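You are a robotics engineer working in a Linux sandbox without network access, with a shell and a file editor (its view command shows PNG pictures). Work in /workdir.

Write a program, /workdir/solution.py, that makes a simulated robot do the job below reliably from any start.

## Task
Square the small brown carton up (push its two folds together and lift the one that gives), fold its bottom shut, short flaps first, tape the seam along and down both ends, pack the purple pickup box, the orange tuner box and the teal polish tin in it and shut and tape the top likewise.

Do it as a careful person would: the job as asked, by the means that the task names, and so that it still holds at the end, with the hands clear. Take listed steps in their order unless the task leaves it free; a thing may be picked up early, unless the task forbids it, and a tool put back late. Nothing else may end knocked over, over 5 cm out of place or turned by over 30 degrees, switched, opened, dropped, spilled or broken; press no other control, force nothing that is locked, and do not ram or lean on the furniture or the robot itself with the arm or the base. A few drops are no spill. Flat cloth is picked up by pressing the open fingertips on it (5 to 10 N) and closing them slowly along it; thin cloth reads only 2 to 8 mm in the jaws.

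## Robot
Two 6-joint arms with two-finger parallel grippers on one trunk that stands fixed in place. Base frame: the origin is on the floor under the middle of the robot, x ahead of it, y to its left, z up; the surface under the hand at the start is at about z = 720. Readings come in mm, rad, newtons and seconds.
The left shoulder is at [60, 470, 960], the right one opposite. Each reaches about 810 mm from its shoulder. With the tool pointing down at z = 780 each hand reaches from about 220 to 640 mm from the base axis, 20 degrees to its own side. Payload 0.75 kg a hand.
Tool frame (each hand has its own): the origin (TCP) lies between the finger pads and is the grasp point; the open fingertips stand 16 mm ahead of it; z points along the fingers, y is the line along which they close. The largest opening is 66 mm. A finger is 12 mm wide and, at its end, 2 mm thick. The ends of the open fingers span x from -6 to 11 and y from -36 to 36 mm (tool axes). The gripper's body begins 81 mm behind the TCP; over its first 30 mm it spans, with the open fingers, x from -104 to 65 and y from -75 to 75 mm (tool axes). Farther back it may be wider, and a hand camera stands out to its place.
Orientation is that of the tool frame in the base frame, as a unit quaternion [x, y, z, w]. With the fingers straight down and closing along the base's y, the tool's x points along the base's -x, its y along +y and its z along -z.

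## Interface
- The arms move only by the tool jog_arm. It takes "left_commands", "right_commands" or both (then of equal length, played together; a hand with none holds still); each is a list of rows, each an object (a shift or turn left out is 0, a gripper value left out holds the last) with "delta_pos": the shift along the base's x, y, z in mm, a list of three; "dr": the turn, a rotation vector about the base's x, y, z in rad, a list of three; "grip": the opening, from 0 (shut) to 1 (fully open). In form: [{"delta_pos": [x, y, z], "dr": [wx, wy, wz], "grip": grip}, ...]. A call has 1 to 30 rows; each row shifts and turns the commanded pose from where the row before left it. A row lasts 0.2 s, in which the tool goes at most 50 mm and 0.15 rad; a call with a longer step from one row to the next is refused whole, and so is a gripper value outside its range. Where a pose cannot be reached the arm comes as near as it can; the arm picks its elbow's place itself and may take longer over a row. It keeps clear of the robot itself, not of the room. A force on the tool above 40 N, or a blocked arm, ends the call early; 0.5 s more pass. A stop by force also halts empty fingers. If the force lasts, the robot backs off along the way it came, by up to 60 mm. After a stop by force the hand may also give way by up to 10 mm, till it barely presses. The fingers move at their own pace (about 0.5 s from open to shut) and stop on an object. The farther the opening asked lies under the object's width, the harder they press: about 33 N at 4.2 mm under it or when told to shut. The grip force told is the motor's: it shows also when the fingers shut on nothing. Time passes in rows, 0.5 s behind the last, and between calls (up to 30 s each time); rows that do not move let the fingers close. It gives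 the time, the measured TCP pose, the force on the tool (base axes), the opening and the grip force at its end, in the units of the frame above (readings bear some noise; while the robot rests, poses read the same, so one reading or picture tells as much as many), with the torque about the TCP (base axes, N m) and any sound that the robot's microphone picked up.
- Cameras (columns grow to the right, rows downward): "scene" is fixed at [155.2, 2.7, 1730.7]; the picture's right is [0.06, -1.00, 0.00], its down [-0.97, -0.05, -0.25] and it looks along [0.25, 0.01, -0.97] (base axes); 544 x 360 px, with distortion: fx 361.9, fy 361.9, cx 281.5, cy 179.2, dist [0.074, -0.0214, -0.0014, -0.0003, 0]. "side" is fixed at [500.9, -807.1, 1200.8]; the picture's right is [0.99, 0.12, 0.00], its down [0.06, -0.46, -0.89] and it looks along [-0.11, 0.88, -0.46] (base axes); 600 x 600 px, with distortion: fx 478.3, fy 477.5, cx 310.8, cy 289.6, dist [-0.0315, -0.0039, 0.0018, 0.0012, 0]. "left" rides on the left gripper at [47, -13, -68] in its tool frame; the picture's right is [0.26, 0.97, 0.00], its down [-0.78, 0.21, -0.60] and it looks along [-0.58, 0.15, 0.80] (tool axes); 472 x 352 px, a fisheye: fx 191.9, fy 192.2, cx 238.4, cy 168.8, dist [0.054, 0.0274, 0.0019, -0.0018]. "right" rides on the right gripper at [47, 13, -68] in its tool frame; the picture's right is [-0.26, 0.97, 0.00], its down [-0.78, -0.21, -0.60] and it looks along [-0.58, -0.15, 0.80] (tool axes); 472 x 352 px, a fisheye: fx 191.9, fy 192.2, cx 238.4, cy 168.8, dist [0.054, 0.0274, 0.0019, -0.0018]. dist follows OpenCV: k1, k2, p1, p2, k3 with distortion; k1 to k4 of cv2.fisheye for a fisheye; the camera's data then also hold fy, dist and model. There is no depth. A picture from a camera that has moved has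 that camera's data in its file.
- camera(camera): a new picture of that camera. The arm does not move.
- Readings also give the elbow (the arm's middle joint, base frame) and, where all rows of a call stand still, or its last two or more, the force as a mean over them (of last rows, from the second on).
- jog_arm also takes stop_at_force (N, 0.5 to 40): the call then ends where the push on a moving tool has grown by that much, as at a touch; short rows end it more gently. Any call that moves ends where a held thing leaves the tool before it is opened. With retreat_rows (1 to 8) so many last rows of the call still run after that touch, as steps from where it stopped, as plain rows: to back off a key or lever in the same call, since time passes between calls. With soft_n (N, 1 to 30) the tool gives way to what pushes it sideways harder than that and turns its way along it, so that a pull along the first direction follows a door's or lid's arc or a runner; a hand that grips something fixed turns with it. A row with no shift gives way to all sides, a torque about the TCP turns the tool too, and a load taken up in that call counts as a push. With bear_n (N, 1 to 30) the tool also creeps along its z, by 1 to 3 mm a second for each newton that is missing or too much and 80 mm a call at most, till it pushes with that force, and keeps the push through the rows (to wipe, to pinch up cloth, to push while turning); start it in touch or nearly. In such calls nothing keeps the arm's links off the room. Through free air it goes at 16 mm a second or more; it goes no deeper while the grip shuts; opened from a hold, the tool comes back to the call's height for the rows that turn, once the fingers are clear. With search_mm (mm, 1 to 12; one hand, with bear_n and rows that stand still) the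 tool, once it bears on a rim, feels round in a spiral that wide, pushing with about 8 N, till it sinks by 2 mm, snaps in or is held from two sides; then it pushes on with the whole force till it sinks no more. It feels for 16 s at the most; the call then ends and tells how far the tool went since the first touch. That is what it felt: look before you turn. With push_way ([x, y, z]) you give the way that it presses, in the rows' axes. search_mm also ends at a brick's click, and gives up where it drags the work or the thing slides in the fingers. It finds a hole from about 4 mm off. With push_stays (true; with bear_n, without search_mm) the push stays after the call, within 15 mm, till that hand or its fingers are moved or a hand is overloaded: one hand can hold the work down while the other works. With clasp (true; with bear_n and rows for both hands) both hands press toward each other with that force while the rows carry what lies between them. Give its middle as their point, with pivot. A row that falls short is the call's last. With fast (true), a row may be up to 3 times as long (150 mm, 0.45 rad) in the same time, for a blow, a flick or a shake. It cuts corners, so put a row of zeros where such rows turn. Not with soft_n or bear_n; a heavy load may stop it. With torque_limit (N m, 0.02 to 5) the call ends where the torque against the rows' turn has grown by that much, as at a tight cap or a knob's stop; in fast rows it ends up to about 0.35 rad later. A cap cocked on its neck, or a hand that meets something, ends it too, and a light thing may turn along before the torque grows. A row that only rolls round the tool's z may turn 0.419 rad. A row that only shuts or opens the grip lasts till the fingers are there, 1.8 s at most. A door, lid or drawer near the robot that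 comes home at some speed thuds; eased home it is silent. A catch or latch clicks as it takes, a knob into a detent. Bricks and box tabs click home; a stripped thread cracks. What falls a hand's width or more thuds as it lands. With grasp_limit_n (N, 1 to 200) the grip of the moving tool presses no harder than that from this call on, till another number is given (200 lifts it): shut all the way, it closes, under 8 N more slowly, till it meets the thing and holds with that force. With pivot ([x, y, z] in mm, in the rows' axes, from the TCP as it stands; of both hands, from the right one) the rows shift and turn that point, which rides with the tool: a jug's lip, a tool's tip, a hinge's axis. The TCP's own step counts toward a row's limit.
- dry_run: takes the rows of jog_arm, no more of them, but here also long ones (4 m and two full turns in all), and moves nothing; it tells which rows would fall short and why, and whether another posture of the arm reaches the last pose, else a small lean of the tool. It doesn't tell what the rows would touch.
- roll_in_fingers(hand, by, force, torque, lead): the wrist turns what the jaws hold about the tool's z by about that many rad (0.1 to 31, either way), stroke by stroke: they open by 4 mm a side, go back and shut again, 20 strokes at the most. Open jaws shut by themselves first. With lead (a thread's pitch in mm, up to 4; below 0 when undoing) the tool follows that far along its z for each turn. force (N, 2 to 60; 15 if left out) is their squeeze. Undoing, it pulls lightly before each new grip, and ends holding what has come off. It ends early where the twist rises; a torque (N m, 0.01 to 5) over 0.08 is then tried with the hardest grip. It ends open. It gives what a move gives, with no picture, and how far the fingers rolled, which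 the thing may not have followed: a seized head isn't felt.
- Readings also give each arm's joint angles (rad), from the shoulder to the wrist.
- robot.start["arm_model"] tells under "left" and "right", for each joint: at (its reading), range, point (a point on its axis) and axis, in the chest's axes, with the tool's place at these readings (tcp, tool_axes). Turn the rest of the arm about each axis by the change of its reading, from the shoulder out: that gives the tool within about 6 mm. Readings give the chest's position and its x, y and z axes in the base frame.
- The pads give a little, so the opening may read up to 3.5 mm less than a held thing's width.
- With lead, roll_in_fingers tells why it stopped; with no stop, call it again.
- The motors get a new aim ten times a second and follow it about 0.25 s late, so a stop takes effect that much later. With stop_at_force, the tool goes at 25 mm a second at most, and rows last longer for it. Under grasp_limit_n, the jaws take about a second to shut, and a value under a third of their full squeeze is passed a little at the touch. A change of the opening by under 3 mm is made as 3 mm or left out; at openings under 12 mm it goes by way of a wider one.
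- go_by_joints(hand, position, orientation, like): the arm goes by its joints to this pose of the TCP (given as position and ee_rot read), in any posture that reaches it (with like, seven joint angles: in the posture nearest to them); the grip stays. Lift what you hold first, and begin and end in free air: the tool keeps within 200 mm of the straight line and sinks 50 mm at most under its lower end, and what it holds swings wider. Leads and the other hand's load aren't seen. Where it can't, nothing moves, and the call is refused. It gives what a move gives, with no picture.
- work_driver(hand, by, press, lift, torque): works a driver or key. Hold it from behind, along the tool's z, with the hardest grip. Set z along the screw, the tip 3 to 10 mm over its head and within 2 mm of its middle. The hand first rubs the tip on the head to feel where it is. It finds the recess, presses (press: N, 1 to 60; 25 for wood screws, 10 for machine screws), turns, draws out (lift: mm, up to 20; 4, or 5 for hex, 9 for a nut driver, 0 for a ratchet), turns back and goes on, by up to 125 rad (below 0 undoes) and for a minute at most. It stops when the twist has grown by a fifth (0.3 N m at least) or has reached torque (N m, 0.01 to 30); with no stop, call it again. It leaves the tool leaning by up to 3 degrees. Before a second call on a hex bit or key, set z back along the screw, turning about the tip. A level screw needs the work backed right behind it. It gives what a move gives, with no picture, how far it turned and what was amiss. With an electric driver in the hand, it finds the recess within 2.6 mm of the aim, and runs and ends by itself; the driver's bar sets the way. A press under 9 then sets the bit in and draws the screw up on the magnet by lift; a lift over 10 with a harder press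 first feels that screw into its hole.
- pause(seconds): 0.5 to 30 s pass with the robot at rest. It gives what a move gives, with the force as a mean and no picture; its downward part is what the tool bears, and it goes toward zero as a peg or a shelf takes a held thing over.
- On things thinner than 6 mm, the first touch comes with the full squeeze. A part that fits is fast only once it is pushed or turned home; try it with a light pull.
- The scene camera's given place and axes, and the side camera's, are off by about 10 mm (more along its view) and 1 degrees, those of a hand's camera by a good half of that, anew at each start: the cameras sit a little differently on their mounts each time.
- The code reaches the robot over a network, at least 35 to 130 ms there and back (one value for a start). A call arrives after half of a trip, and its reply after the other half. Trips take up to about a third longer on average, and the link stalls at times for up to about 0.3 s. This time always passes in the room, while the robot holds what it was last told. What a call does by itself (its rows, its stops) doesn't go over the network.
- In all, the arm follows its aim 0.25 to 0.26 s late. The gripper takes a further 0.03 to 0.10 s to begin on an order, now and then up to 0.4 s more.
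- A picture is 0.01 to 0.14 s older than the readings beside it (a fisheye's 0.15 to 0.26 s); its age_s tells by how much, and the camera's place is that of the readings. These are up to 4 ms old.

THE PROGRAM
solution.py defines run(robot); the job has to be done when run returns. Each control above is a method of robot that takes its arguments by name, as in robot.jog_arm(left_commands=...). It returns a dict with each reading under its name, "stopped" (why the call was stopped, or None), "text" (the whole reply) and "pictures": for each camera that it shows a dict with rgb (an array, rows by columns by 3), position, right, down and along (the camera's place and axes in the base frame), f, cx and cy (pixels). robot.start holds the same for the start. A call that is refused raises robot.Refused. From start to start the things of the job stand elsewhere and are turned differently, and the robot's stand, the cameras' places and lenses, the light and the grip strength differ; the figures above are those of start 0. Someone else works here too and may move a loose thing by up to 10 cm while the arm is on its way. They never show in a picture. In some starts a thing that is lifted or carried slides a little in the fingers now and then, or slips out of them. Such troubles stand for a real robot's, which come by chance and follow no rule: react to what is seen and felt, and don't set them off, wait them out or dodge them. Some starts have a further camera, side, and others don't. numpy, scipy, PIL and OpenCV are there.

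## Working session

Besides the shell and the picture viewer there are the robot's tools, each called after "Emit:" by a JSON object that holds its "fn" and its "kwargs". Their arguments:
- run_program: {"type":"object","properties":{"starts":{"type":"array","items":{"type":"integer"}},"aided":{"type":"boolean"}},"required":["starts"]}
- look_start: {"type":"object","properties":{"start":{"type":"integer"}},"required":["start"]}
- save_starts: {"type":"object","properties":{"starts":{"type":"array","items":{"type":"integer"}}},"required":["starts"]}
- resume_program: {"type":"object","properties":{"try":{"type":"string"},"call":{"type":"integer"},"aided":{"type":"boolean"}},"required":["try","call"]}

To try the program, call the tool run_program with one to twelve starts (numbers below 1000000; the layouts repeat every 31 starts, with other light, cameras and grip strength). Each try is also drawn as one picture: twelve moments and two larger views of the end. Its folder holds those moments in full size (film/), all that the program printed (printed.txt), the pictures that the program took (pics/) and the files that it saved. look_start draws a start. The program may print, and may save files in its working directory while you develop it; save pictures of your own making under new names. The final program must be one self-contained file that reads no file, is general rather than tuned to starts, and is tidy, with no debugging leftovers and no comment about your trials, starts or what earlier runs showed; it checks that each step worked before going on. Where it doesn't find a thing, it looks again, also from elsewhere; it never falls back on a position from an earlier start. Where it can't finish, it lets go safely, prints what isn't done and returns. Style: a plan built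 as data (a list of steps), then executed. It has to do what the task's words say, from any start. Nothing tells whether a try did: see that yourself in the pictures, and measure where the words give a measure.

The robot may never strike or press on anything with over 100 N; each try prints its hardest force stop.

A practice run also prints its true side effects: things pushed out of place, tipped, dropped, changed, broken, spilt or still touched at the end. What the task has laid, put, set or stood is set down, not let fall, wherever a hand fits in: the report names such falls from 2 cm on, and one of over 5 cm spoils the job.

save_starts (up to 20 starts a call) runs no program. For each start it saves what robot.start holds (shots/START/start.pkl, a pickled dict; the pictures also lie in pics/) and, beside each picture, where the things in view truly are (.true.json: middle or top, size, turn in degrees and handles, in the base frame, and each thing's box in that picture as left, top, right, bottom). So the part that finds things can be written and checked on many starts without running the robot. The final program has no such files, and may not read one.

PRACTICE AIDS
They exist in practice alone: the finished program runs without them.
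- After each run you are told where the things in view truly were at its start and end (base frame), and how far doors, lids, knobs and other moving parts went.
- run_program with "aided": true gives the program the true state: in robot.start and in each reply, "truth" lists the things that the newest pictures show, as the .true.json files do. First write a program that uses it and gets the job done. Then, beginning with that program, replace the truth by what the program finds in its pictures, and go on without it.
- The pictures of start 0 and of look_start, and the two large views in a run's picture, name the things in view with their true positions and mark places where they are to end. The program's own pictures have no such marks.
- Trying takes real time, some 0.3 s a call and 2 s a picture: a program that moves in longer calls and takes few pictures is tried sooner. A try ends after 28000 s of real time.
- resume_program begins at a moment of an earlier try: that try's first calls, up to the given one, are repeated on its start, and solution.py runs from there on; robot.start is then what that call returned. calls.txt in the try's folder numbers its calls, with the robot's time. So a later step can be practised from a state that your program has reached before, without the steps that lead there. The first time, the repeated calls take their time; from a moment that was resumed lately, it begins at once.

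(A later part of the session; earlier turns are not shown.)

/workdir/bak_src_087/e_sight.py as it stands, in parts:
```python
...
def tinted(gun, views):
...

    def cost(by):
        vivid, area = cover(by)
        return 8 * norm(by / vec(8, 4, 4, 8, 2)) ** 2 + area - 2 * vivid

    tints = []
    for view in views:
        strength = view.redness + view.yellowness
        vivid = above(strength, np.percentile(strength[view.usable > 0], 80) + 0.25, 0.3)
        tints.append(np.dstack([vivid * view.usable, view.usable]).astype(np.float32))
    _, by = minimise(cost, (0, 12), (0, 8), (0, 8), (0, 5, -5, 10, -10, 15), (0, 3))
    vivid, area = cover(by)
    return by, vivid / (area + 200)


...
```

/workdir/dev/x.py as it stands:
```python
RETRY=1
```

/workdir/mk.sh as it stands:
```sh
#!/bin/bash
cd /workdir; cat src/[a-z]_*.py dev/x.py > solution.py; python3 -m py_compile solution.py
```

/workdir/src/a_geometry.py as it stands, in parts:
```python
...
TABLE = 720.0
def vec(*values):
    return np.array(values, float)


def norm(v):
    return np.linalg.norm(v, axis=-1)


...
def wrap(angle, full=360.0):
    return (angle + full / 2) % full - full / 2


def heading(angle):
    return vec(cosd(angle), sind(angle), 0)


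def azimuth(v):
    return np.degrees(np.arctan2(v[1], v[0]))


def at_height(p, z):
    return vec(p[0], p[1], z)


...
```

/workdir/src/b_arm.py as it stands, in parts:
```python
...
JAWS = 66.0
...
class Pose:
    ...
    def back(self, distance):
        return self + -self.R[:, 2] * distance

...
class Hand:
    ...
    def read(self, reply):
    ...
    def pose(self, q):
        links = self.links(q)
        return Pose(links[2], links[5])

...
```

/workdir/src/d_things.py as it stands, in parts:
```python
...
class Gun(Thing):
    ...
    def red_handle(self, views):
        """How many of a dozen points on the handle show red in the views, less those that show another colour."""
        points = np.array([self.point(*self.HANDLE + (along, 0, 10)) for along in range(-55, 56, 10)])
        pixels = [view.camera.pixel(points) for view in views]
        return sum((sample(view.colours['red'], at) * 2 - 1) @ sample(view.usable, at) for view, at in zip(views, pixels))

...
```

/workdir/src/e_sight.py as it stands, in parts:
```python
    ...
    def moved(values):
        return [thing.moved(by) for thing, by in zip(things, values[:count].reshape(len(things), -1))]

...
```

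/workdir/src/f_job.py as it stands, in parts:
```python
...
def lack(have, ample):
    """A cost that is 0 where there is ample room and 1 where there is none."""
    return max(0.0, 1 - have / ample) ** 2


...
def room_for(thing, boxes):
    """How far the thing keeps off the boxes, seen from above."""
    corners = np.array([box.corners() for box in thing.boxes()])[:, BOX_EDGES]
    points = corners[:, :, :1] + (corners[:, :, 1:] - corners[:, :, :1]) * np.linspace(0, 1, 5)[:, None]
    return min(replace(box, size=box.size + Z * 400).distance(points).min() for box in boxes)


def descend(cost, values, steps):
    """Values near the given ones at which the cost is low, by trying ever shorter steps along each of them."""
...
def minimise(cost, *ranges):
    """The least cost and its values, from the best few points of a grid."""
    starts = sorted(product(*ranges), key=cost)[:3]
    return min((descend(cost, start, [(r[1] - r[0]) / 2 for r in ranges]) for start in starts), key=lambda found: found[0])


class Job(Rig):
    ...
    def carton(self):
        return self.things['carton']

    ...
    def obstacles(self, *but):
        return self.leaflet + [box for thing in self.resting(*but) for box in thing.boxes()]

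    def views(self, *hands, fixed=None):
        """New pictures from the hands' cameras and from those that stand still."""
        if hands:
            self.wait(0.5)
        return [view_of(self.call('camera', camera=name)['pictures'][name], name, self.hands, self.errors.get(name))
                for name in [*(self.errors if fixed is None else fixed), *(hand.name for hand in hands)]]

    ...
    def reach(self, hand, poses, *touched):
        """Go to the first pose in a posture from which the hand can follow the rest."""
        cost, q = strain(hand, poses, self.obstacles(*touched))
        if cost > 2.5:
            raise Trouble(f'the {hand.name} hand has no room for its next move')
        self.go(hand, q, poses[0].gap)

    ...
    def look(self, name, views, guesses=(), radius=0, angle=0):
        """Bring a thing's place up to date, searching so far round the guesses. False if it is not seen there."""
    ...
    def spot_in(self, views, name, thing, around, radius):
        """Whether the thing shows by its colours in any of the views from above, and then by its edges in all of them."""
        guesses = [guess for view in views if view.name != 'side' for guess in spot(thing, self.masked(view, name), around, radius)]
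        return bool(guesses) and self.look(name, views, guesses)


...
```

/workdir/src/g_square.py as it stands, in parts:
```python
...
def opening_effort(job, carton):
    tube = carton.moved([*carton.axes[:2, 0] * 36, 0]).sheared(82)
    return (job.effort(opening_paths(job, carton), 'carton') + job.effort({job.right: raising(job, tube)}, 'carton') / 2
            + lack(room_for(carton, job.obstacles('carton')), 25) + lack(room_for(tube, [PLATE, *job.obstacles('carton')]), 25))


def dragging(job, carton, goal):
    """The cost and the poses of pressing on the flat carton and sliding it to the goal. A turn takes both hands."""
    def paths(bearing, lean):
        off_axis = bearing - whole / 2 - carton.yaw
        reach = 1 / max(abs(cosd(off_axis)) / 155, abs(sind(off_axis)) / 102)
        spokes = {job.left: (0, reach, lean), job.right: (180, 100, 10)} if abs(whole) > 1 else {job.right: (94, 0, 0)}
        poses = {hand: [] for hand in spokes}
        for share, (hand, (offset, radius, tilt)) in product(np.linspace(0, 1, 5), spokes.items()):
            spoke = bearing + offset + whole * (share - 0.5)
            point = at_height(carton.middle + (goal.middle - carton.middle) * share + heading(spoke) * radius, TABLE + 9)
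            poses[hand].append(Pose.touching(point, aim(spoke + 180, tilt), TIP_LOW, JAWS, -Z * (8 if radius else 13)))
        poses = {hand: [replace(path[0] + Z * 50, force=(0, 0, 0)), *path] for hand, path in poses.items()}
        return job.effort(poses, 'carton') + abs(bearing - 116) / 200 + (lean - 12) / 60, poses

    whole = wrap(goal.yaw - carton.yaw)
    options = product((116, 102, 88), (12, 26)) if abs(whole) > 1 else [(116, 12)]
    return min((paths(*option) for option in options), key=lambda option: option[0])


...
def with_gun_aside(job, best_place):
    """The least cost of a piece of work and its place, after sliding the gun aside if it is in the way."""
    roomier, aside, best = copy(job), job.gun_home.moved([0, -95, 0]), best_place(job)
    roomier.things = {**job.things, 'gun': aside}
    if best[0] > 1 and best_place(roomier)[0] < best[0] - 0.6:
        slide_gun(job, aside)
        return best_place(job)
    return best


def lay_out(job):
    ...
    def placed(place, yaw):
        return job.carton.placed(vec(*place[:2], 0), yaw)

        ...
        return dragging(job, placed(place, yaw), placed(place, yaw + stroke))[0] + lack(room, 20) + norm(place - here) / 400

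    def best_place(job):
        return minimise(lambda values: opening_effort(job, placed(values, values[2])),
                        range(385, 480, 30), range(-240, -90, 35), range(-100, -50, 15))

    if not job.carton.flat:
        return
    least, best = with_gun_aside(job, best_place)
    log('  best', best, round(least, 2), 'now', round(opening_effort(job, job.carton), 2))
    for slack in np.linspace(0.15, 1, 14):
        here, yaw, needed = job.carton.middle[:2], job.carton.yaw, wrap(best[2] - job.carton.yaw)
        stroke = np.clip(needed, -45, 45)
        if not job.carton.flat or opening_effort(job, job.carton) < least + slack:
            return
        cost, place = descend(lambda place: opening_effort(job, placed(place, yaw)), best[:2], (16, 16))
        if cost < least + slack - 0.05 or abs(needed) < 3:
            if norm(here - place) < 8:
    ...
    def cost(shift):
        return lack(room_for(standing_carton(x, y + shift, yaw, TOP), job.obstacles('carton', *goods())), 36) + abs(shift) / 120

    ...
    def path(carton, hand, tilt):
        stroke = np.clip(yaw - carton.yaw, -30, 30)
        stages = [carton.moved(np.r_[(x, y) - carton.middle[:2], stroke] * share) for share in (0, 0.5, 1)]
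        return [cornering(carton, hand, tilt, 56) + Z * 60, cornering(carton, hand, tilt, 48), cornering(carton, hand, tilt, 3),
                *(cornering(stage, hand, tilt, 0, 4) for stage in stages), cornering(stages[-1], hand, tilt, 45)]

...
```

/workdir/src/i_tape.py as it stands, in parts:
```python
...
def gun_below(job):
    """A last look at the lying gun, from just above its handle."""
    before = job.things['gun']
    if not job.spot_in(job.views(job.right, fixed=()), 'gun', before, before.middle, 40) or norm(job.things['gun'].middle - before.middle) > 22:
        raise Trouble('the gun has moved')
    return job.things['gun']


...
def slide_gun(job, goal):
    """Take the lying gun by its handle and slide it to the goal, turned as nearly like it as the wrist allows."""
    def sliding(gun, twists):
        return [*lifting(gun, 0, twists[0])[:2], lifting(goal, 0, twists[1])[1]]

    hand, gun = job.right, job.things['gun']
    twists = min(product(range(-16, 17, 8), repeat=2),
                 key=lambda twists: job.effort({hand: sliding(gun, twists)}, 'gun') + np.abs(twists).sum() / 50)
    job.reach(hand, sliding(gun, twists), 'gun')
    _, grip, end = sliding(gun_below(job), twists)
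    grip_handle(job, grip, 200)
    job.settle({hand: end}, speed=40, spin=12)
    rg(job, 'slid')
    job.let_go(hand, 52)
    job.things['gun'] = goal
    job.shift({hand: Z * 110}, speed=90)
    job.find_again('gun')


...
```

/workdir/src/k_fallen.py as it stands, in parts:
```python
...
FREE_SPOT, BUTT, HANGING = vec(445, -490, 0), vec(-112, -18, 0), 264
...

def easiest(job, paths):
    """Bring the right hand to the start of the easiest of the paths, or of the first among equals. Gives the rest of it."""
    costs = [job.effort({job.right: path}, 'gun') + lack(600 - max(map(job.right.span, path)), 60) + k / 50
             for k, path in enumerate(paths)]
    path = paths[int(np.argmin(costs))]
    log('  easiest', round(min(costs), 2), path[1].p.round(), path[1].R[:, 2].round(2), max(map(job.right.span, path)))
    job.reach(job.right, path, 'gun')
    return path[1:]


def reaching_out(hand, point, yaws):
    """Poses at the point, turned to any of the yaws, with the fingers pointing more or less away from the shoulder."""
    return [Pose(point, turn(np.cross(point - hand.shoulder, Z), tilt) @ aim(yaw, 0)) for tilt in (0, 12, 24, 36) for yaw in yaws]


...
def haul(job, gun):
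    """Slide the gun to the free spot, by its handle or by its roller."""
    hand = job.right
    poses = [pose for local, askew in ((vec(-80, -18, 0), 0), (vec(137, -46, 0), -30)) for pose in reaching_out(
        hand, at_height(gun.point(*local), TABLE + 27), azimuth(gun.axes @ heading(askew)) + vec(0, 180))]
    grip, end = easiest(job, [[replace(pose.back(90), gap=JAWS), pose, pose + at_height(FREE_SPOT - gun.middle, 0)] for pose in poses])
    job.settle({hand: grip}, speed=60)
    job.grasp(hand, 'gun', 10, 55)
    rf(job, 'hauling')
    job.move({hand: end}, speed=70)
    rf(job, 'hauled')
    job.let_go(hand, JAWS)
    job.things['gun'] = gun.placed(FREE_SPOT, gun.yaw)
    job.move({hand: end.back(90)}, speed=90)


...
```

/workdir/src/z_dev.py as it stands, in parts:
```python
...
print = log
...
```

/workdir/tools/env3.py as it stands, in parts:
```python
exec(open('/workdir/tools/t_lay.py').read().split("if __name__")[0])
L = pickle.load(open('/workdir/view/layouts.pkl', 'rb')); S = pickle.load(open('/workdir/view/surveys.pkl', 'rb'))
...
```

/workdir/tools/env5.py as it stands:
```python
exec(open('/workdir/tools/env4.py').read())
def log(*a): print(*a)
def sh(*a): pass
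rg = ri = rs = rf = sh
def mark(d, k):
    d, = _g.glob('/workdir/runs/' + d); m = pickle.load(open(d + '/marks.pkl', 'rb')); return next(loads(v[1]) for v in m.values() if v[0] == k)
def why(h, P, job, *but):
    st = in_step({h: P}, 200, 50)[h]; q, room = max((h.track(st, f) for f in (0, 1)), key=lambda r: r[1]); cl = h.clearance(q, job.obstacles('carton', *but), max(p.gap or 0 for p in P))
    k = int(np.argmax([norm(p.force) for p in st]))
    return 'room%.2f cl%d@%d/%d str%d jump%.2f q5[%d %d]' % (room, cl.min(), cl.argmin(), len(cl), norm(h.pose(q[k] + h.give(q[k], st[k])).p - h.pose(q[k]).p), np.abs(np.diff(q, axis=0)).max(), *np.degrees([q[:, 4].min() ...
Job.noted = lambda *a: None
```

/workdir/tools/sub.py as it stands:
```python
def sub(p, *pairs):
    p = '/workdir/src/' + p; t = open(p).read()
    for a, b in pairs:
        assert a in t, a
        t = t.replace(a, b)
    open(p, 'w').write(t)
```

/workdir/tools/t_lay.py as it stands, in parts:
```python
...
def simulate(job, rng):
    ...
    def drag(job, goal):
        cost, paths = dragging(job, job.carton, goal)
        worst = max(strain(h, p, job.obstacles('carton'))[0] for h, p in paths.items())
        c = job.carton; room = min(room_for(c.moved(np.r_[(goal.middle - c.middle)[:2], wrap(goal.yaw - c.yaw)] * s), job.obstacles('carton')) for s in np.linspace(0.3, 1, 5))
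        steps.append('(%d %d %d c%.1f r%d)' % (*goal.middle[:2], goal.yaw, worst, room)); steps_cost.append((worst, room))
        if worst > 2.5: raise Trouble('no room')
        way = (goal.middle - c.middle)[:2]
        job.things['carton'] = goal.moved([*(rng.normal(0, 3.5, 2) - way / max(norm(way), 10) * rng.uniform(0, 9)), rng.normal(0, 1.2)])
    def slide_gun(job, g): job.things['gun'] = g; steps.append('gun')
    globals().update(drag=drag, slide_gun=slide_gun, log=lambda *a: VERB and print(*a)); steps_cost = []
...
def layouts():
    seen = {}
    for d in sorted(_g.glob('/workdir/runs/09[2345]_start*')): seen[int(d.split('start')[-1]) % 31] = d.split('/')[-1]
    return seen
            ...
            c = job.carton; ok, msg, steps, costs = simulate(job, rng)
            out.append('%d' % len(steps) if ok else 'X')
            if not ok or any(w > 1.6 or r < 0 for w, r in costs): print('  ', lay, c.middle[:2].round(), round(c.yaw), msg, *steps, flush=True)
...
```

```bash
cd /workdir && python3 - <<'EOF'
exec(open('/workdir/tools/sub.py').read())
sub('i_tape.py', ('''    before = job.things['gun']
    if not job.spot_in(job.views(job.right, fixed=()), 'gun', before, before.middle, 40) or norm(job.things['gun'].middle - before.middle) > 22:
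''', '''    before, views = job.things['gun'], job.views(job.right, fixed=())
    seen = job.spot_in(views, 'gun', before, before.middle, 40) or (
        job.look('gun', views) and job.things['gun'].red_handle(views) > 8)
    if not seen or norm(job.things['gun'].middle - before.middle) > 22:
'''))
sub('k_fallen.py', ('''def easiest(job, paths):
    """Bring the right hand to the start of the easiest of the paths, or of the first among equals. Gives the rest of it."""
    costs = [job.effort({job.right: path}, 'gun') + lack(600 - max(map(job.right.span, path)), 60) + k / 50
''', '''def easiest(job, paths, favour=0.02):
    """Bring the right hand to the start of the easiest of the paths, favouring the first ones. Gives the rest of it."""
    costs = [job.effort({job.right: path}, 'gun') + lack(600 - max(map(job.right.span, path)), 60) + k * favour
'''), ('''    """Slide the gun to the free spot, by its handle or by its roller."""
    hand = job.right
    poses = [pose for local, askew in ((vec(-80, -18, 0), 0), (vec(137, -46, 0), -30)) for pose in reaching_out(
        hand, at_height(gun.point(*local), TABLE + 27), azimuth(gun.axes @ heading(askew)) + vec(0, 180))]
    grip, end = easiest(job, [[replace(pose.back(90), gap=JAWS), pose, pose + at_height(FREE_SPOT - gun.middle, 0)] for pose in poses])
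''', '''    """Slide the gun to the free spot by its handle or its roller; rather by the nearer, as the other may lie on something."""
    hand, way = job.right, at_height(FREE_SPOT - gun.middle, 0)
    ends = sorted([(gun.point(-80, -18, 0), 0), (gun.point(137, -46, 0), -30)], key=lambda end: end[0][0])
    poses = [pose for point, askew in ends for pose in reaching_out(
        hand, at_height(point, TABLE + 31), azimuth(gun.axes @ heading(askew)) + vec(0, 180))]
    grip, end = easiest(job, [[replace(pose.back(90), gap=JAWS), pose, pose + way] for pose in poses], 0.05)
'''))
sub('g_square.py', ('''def dragging(job, carton, goal):
''', '''def sliding(job, carton, goal):
    """The cost and the flat carton's places on its way to the goal: straight, or in a bow round what is in the way."""
    def bowed(bow):
        places = [carton.moved([way[0] * share ** bow, way[1] * share ** (1 / bow), whole * share])
                  for share in np.linspace(0, 1, 5)]
        return lack(min(room_for(place, job.obstacles('carton')) for place in places[1:-1]), 10) + abs(bow - 1) / 50, places

    way, whole = goal.middle - carton.middle, wrap(goal.yaw - carton.yaw)
    return min(map(bowed, (1, 2, 0.5) if norm(way) > 20 else (1,)), key=lambda option: option[0])


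def dragging(job, carton, goal):
'''), ('''        for share, (hand, (offset, radius, tilt)) in product(np.linspace(0, 1, 5), spokes.items()):
            spoke = bearing + offset + whole * (share - 0.5)
            point = at_height(carton.middle + (goal.middle - carton.middle) * share + heading(spoke) * radius, TABLE + 9)
''', '''        for place, (hand, (offset, radius, tilt)) in product(places, spokes.items()):
            spoke = bearing + offset + wrap(place.yaw - carton.yaw) - whole / 2
            point = at_height(place.middle + heading(spoke) * radius, TABLE + 9)
'''), ('''        return job.effort(poses, 'carton') + abs(bearing - 116) / 200 + (lean - 12) / 60, poses

    whole = wrap(goal.yaw - carton.yaw)
''', '''        return crowding + job.effort(poses, 'carton') + abs(bearing - 116) / 200 + (lean - 12) / 60, poses

    whole, (crowding, places) = wrap(goal.yaw - carton.yaw), sliding(job, carton, goal)
'''), ('''    roomier, aside, best = copy(job), job.gun_home.moved([0, -95, 0]), best_place(job)
    roomier.things = {**job.things, 'gun': aside}
    if best[0] > 1 and best_place(roomier)[0] < best[0] - 0.6:
        slide_gun(job, aside)
        return best_place(job)
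    return best
''', '''    def cost(by):
        roomier = copy(job)
        roomier.things = {**job.things, 'gun': job.gun_home.moved([0, -by, 0])}
        return best_place(roomier)[0] + by / 100

    best = best_place(job)
    if best[0] > 1:
        least, by = min((cost(by), by) for by in (60, 95))
        if least < best[0]:
            slide_gun(job, job.gun_home.moved([0, -by, 0]))
            return best_place(job)
    return best
'''), ('''        return minimise(lambda values: opening_effort(job, placed(values, values[2])),
                        range(385, 480, 30), range(-240, -90, 35), range(-100, -50, 15))
''', '''        """A place that also serves when the carton comes to lie a little askew."""
        def effort(values, askew=0):
            return opening_effort(job, placed(values, values[2] + askew))

        _, first = minimise(effort, range(385, 480, 30), range(-240, -90, 35), range(-100, -50, 15))
        return descend(lambda values: effort(values, -4) + effort(values, 4), first, (15, 15, 6))
'''), ('''    least, best = with_gun_aside(job, best_place)
''', '''    _, best = with_gun_aside(job, best_place)
    least = opening_effort(job, placed(best, best[2]))
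'''))
sub('i_tape.py', ('''    def sliding(gun, twists):
        return''', '''    def path(gun, twists):
        return'''), ("job.effort({hand: sliding(gun, twists)}", "job.effort({hand: path(gun, twists)}"), ("job.reach(hand, sliding(gun, twists)", "job.reach(hand, path(gun, twists)"), ("= sliding(gun_below(job), twists)", "= path(gun_below(job), twists)"))
EOF
grep -n "sliding" src/*.py | cut -c1-120
python3 - <<'EOF'
s = open('/workdir/tools/t_lay.py').read()
s = s.replace("room = min(room_for(c.moved(np.r_[(goal.middle - c.middle)[:2], wrap(goal.yaw - c.yaw)] * s), job.obstacles('carton')) for s in np.linspace(0.3, 1, 5))", "room = min(room_for(p, job.obstacles('carton')) for p in sliding(job, c, goal)[1][1:]); whole = wrap(goal.yaw - c.yaw)")
s = s.replace("goal.moved([*(rng.normal(0, 3.5, 2) - way / max(norm(way), 10) * rng.uniform(0, 9)), rng.normal(0, 1.2)])", "goal.moved([*rng.normal(0, 5, 2), rng.normal(-1 - 0.06 * max(whole, 0), 1.5 + abs(whole) / 18)])")
s = s.replace("job.things['gun'] = g; steps.append('gun')", "job.things['gun'] = g.moved([*rng.normal(0, 4, 2), rng.normal(0, 4)]); steps.append('gun%d' % (g.middle - job.gun_home.middle)[1])")
s = s.replace("out.append('%d' % len(steps) if ok else 'X')", "out.append('%d%s/%s' % (len(costs), ''.join(t[3:] for t in steps if t.startswith('gun')), msg[5:]) if ok else 'X')").replace("09[2345]_start", "09[23457]_start")
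open('/workdir/tools/t_lay.py', 'w').write(s)
EOF
cat > solution.py <<'EOF'
import pickle
def run(robot):
    r = robot.start; T = {}
    print({k: r[k] for k in r if k.endswith(('position', 'ft_force', 'opening')) and 'chest' not in k})
    for c in ('scene', 'side', 'left', 'right'):
        try: r = robot.camera(camera=c)
        except robot.Refused: continue
        for t in r['truth']: T[t['name']] = t
    print([(k[19:], t.get('now'), t.get('centre')) for k, t in T.items() if 'top flap' in k or k.endswith('carton')])
EOF
(OMP_NUM_THREADS=1 nohup nice -n 19 python3 tools/t_lay.py 0 5 > /tmp/lay0.txt 2>&1 &) ; (OMP_NUM_THREADS=1 nohup nice -n 19 python3 tools/t_lay.py 1 5 > /tmp/lay1.txt 2>&1 &)
```

```text
src/g_square.py:53:def sliding(job, carton, goal):
src/g_square.py:65:    """The cost and the poses of pressing on the flat carton and sliding it to the goal. A turn takes
src/g_square.py:78:    whole, (crowding, places) = wrap(goal.yaw - carton.yaw), sliding(job, carton, goal)
src/g_square.py:99:    """The least cost of a piece of work and its place, after sliding the gun aside if it is in the w
src/j_pack.py:223:        print(f'sliding the {name} to its end: {trouble}')
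```

Emit:
{"fn": "resume_program", "kwargs": {"try": "096_start3005", "call": 767, "aided": true}}

```text
start 3005: the program ran to its end; ended at 1388 s after 4 calls; force stops 1, the hardest at 48 N; side effects: order carton left top is still touched; picture: runs/098_start3005/film.png
truly, at the start (base frame, mm): small brown carton middle [455.0, -107.0, 722.0], turned -79.0 degrees; purple pickup box middle [568.0, 150.0, 749.0], turned -90.0 degrees; small brown carton inside top [412.0, -115.0, 793.0], turned -79.0 degrees; orange tuner box middle [473.0, 154.0, 751.0], turned -97.0 degrees; teal polish tin middle [378.0, 159.0, 754.0], turned -93.0 degrees; small brown carton front bottom flap middle [371.0, -123.0, 722.0], turned to 0.0 degrees (shut 90.0, open 0.0); small brown carton left bottom flap middle [368.0, -88.0, 728.0], turned to 0.0 degrees (shut 90.0, open 0.0); small brown carton back bottom flap middle [397.0, -260.0, 731.0], turned to 0.0 degrees (shut 90.0, open 0.0); order board middle [473.0, 154.0, 724.0], turned -93.0 degrees; small brown carton left wall middle [449.0, -72.0, 728.0], turned to 2.0 degrees (shut 90.0, open 0.0); small brown carton back wall middle [481.0, -244.0, 731.0], turned to 178.0 degrees (shut 90.0, open 0.0); small brown carton right bottom flap middle [407.0, -294.0, 724.0], turned to -0.0 degrees (shut 90.0, open 0.0); small brown carton left top flap middle [530.0, -57.0, 728.0], turned to 0.0 degrees (shut 90.0, open 0.0); small brown carton front top flap middle [540.0, -91.0, 722.0], turned to 0.0 degrees (shut 90.0, open 0.0); small brown carton back top flap middle [566.0, -228.0, 731.0], turned to 0.0 degrees (shut 90.0, open 0.0); red tape gun middle [404.0, -452.0, 749.0], turned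 -14.0 degrees
truly, at the end (base frame, mm): small brown carton middle [371.0, -253.0, 772.0], turned 129.0 degrees; purple pickup box middle [479.0, -243.0, 747.0], turned -142.0 degrees; orange tuner box middle [425.0, -205.0, 746.0], turned -150.0 degrees; teal polish tin middle [443.0, -185.0, 793.0], turned -114.0 degrees; small brown carton back top flap middle [479.0, -157.0, 859.0], turned to -1.5 degrees (shut 90.0, open 0.0); small brown carton left top flap middle [472.0, -266.0, 838.0], turned to 57.3 degrees (shut 90.0, open 0.0); small brown carton right top flap middle [358.0, -123.0, 855.0], turned to 1.4 degrees (shut 90.0, open 0.0); small brown carton right wall middle [358.0, -123.0, 772.0], turned to 87.3 degrees (shut 90.0, open 0.0); small brown carton back wall middle [479.0, -158.0, 772.0], turned to 92.7 degrees (shut 90.0, open 0.0); small brown carton front top flap middle [372.0, -253.0, 859.0], turned to 0.8 degrees (shut 90.0, open 0.0); small brown carton right bottom flap middle [381.0, -149.0, 725.0], turned to 89.7 degrees (shut 90.0, open 0.0); small brown carton back bottom flap middle [451.0, -180.0, 722.0], turned to 90.0 degrees (shut 90.0, open 0.0); small brown carton left bottom flap middle [469.0, -262.0, 725.0], turned to 89.7 degrees (shut 90.0, open 0.0); small brown carton front bottom flap middle [399.0, -231.0, 722.0], turned to 90.0 degrees (shut 90.0, open 0.0); order board middle [473.0, 154.0, 724.0], turned -93.0 degrees; red tape gun middle [420.0, -458.0, 749.0], turned -19.0 degrees
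truly, parts that move: small brown carton front bottom flap turns from 90 (shut) to 0 (open) degrees: 0 at the start, 0 to 90.4 on the way, 90 at the end; small brown carton left bottom flap turns from 90 (shut) to 0 (open) degrees: 0 at the start, -5.2 to 124.5 on the way, 89.7 at the end; small brown carton back bottom flap turns from 90 (shut) to 0 (open) degrees: 0 at the start, 0 to 90.3 on the way, 90 at the end; small brown carton left wall turns from 90 (shut) to 0 (open) degrees: 2 at the start, 2 to 135 on the way, 87.3 at the end; small brown carton back wall turns from 90 (shut) to 0 (open) degrees: 178 at the start, 45 to 178 on the way, 92.7 at the end; small brown carton right bottom flap turns from 90 (shut) to 0 (open) degrees: -0 at the start, -5.1 to 121.2 on the way, 89.7 at the end; small brown carton left top flap turns from 90 (shut) to 0 (open) degrees: 0 at the start, 0 to 57.3 on the way, 57.3 at the end; small brown carton front top flap turns from 90 (shut) to 0 (open) degrees: 0 at the start, -1.2 to 3.3 on the way, 0.8 at the end
{'left_position': [293.4, -66.8, 810.3], 'left_ft_force': [-0.2, 0.5, 0.5], 'left_opening': 65.9, 'right_position': [479.6, -182.6, 876.0], 'right_ft_force': [4.1, 1.9, 1.5], 'right_opening': 65.6}
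[('', None, [371.0, -253.0, 772.0]), ('back top flap', -1.5, [479.0, -157.0, 859.0]), ('left top flap', 57.3, [472.0, -266.0, 838.0]), ('right top flap', 1.4, [358.0, -123.0, 855.0]), ('front top flap', 0.8, [372.0, -253.0, 859.0])]
```

```bash
cd /workdir && while pgrep -f t_lay.py > /dev/null; do sleep 10; done; cat /tmp/lay0.txt /tmp/lay1.txt | cut -c1-260
```

```text
0 1/0.0 0/0.1 0/0.0 1/0.0 1/0.0
2 2/0.0 3/0.1 3/0.0 2/0.0 2/0.0
   4 [484. -58.] -78 open 0.3 gun-95 (413 -100 -78 c2.1 r32)
4 1-95/0.3 1-95/0.4 1-95/0.3 2-95/0.4 1-95/0.2
6 2-60/0.1 1-60/0.2 1-60/0.2 1-60/0.1 1-60/0.3
8 1/0.1 1/0.1 1/0.1 1/0.0 1/0.1
10 1-95/0.0 1-95/0.1 1-95/0.0 1-95/0.0 1-95/0.0
12 1-95/0.0 1-95/0.0 1-95/0.0 2-95/0.0 1-95/0.1
14 1-60/0.0 1-60/0.1 1-60/0.0 2-60/0.0 1-60/0.0
16 1-95/0.2 1-95/0.1 1-95/0.2 2-95/0.2 1-95/0.4
18 1/0.0 1/0.0 1/0.1 1/0.0 1/0.0
20 1/0.0 1/0.0 1/0.0 1/0.0 1/0.0
22 1/0.0 1/0.0 1/0.0 1/0.0 1/0.0
24 1-94/0.0 1-94/0.0 1-94/0.0 1-94/0.0 1-94/0.0
26 1/0.2 1/0.1 1/0.2 2/0.2 1/0.1
28 1-60/0.0 2-60/0.1 1-60/0.0 1-60/0.1 1-60/0.0
30 1/0.2 1/0.0 1/0.2 1/0.3 1/0.1
1 1/0.3 1/0.1 1/0.2 1/0.1 1/0.1
3 2-60/0.7 2-60/0.7 2-60/0.7 2-60/0.7 2-60/0.9
5 1-95/0.1 1-95/0.1 2-95/0.1 1-95/0.1 1-95/0.1
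7 1/0.0 1/0.0 1/0.0 1/0.0 1/0.1
9 0-59/0.0 1-59/0.1 1-59/0.1 2-59/0.1 1-59/0.1
11 1-60/0.0 2-60/0.0 1-60/0.0 1-60/0.2 1-60/0.0
13 1/0.0 1/0.0 2/0.0 3/0.1 1/0.0
15 1-95/0.0 1-95/0.0 2-95/0.2 1-95/0.3 1-95/0.1
17 6/0.1 5/0.3 5/0.3 4/0.2 5/0.3
19 1-95/0.0 1-95/0.0 1-95/0.0 1-95/0.1 1-95/0.0
21 2-60/0.1 1-60/0.3 2-60/0.1 2-60/0.4 2-60/0.2
23 2-60/0.3 3-60/0.2 2-60/0.1 2-60/0.4 2-60/0.3
25 1/0.0 1/0.0 1/0.0 1/0.0 1/0.0
27 1/0.1 1/0.1 1/0.0 1/0.0 1/0.0
29 1-94/0.0 1-94/0.0 1-94/0.0 1-94/0.1 1-94/0.1
```

```bash
cd /workdir && awk 'length>125 && FILENAME !~ /z_dev/ && $0 !~ /^\s*(sh|rg|ri|rs|rf|log)\(/ {print FILENAME":"FNR":"length": "$0}' src/*.py | wc -l; awk 'length>130 && FILENAME !~ /z_dev/ && $0 !~ /^ *(sh|rg|ri|rs|rf|log)\(/ {print FILENAME":"FNR":"$0}' src/*.py
```

```text
36
src/e_sight.py:167:    red, face, eye = view.rgb.astype(np.float32) @ np.float32((1, -2, 1)), vec(*Gun.FACE), (view.camera.place - gun.middle) @ gun.axes
src/e_sight.py:283:    others = [thing.placed(views[0].camera.on_level(before.pixel(thing.middle), thing.middle[2]), thing.yaw) for thing in things[1:]]
src/f_job.py:198:        guesses = [guess for view in views if view.name != 'side' for guess in spot(thing, self.masked(view, name), around, radius)]
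src/g_square.py:39:    pinch = Pose(carton.hinge(RIGHT, BOTTOM)[0] + out * (FLAP - 22) - carton.slant * 12, np.column_stack([x, np.cross(z, x), z]), 40)
src/g_square.py:246:    corner = carton.middle - along * (LONG / 2 + CARD) - across * (SHORT / 2 + CARD) + Z * (34 if carton.upper_end == TOP else -12)
src/i_tape.py:18:SECOND_END = [(ON_END, -16, 54, -4, 0, 3), (ON_END, -16, 54, -8, 0, 7), (ON_END, -35, 54, -8, 1, 11), (ON_END, -62, 48, -8, 1, 13)]
src/i_tape.py:202:    stance = min(stances, key=lambda stance: round(strain(left, holding_down(job.carton, along, aside, stance, gap), boxes)[0], 1))
src/i_tape.py:300:    """The share of the way from start to end on which a band of strong colour, or of gloss, stands out from the card beside it."""
src/j_pack.py:72:    return Pose(thing.middle + heading(thing.yaw + side) * ahead + Z * (thing.size[2] / 2 - depth), aim(thing.yaw + side, tilt), JAWS)
src/k_fallen.py:76:        laying = [Pose(FREE_SPOT + heading(last) * (125 - HANGING * sind(lean) - trail) + Z * (TABLE + HANGING * cosd(lean) + high),
```

```bash
cd /workdir && ./mk.sh && python3 tools/undef.py | grep -v "unused local"
```

```text
undefined SPY in log 2835
undefined SPY in gauge 2892
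undefined SPY in truth_of 2896
undefined SPY in sh 2904
undefined SPY in rs 2906
undefined SPY in true_gun 2919
undefined SPY in rg 2921
undefined SPY in rf 2926
undefined SPY in ri 2930
undefined SPY in noted 2934
undefined SPY in noted_trouble 2942
undefined SPY in run 2945
never used: ['RETRY', 'os', 'run']
members never used: ['persistent_id', 'persistent_load']
```

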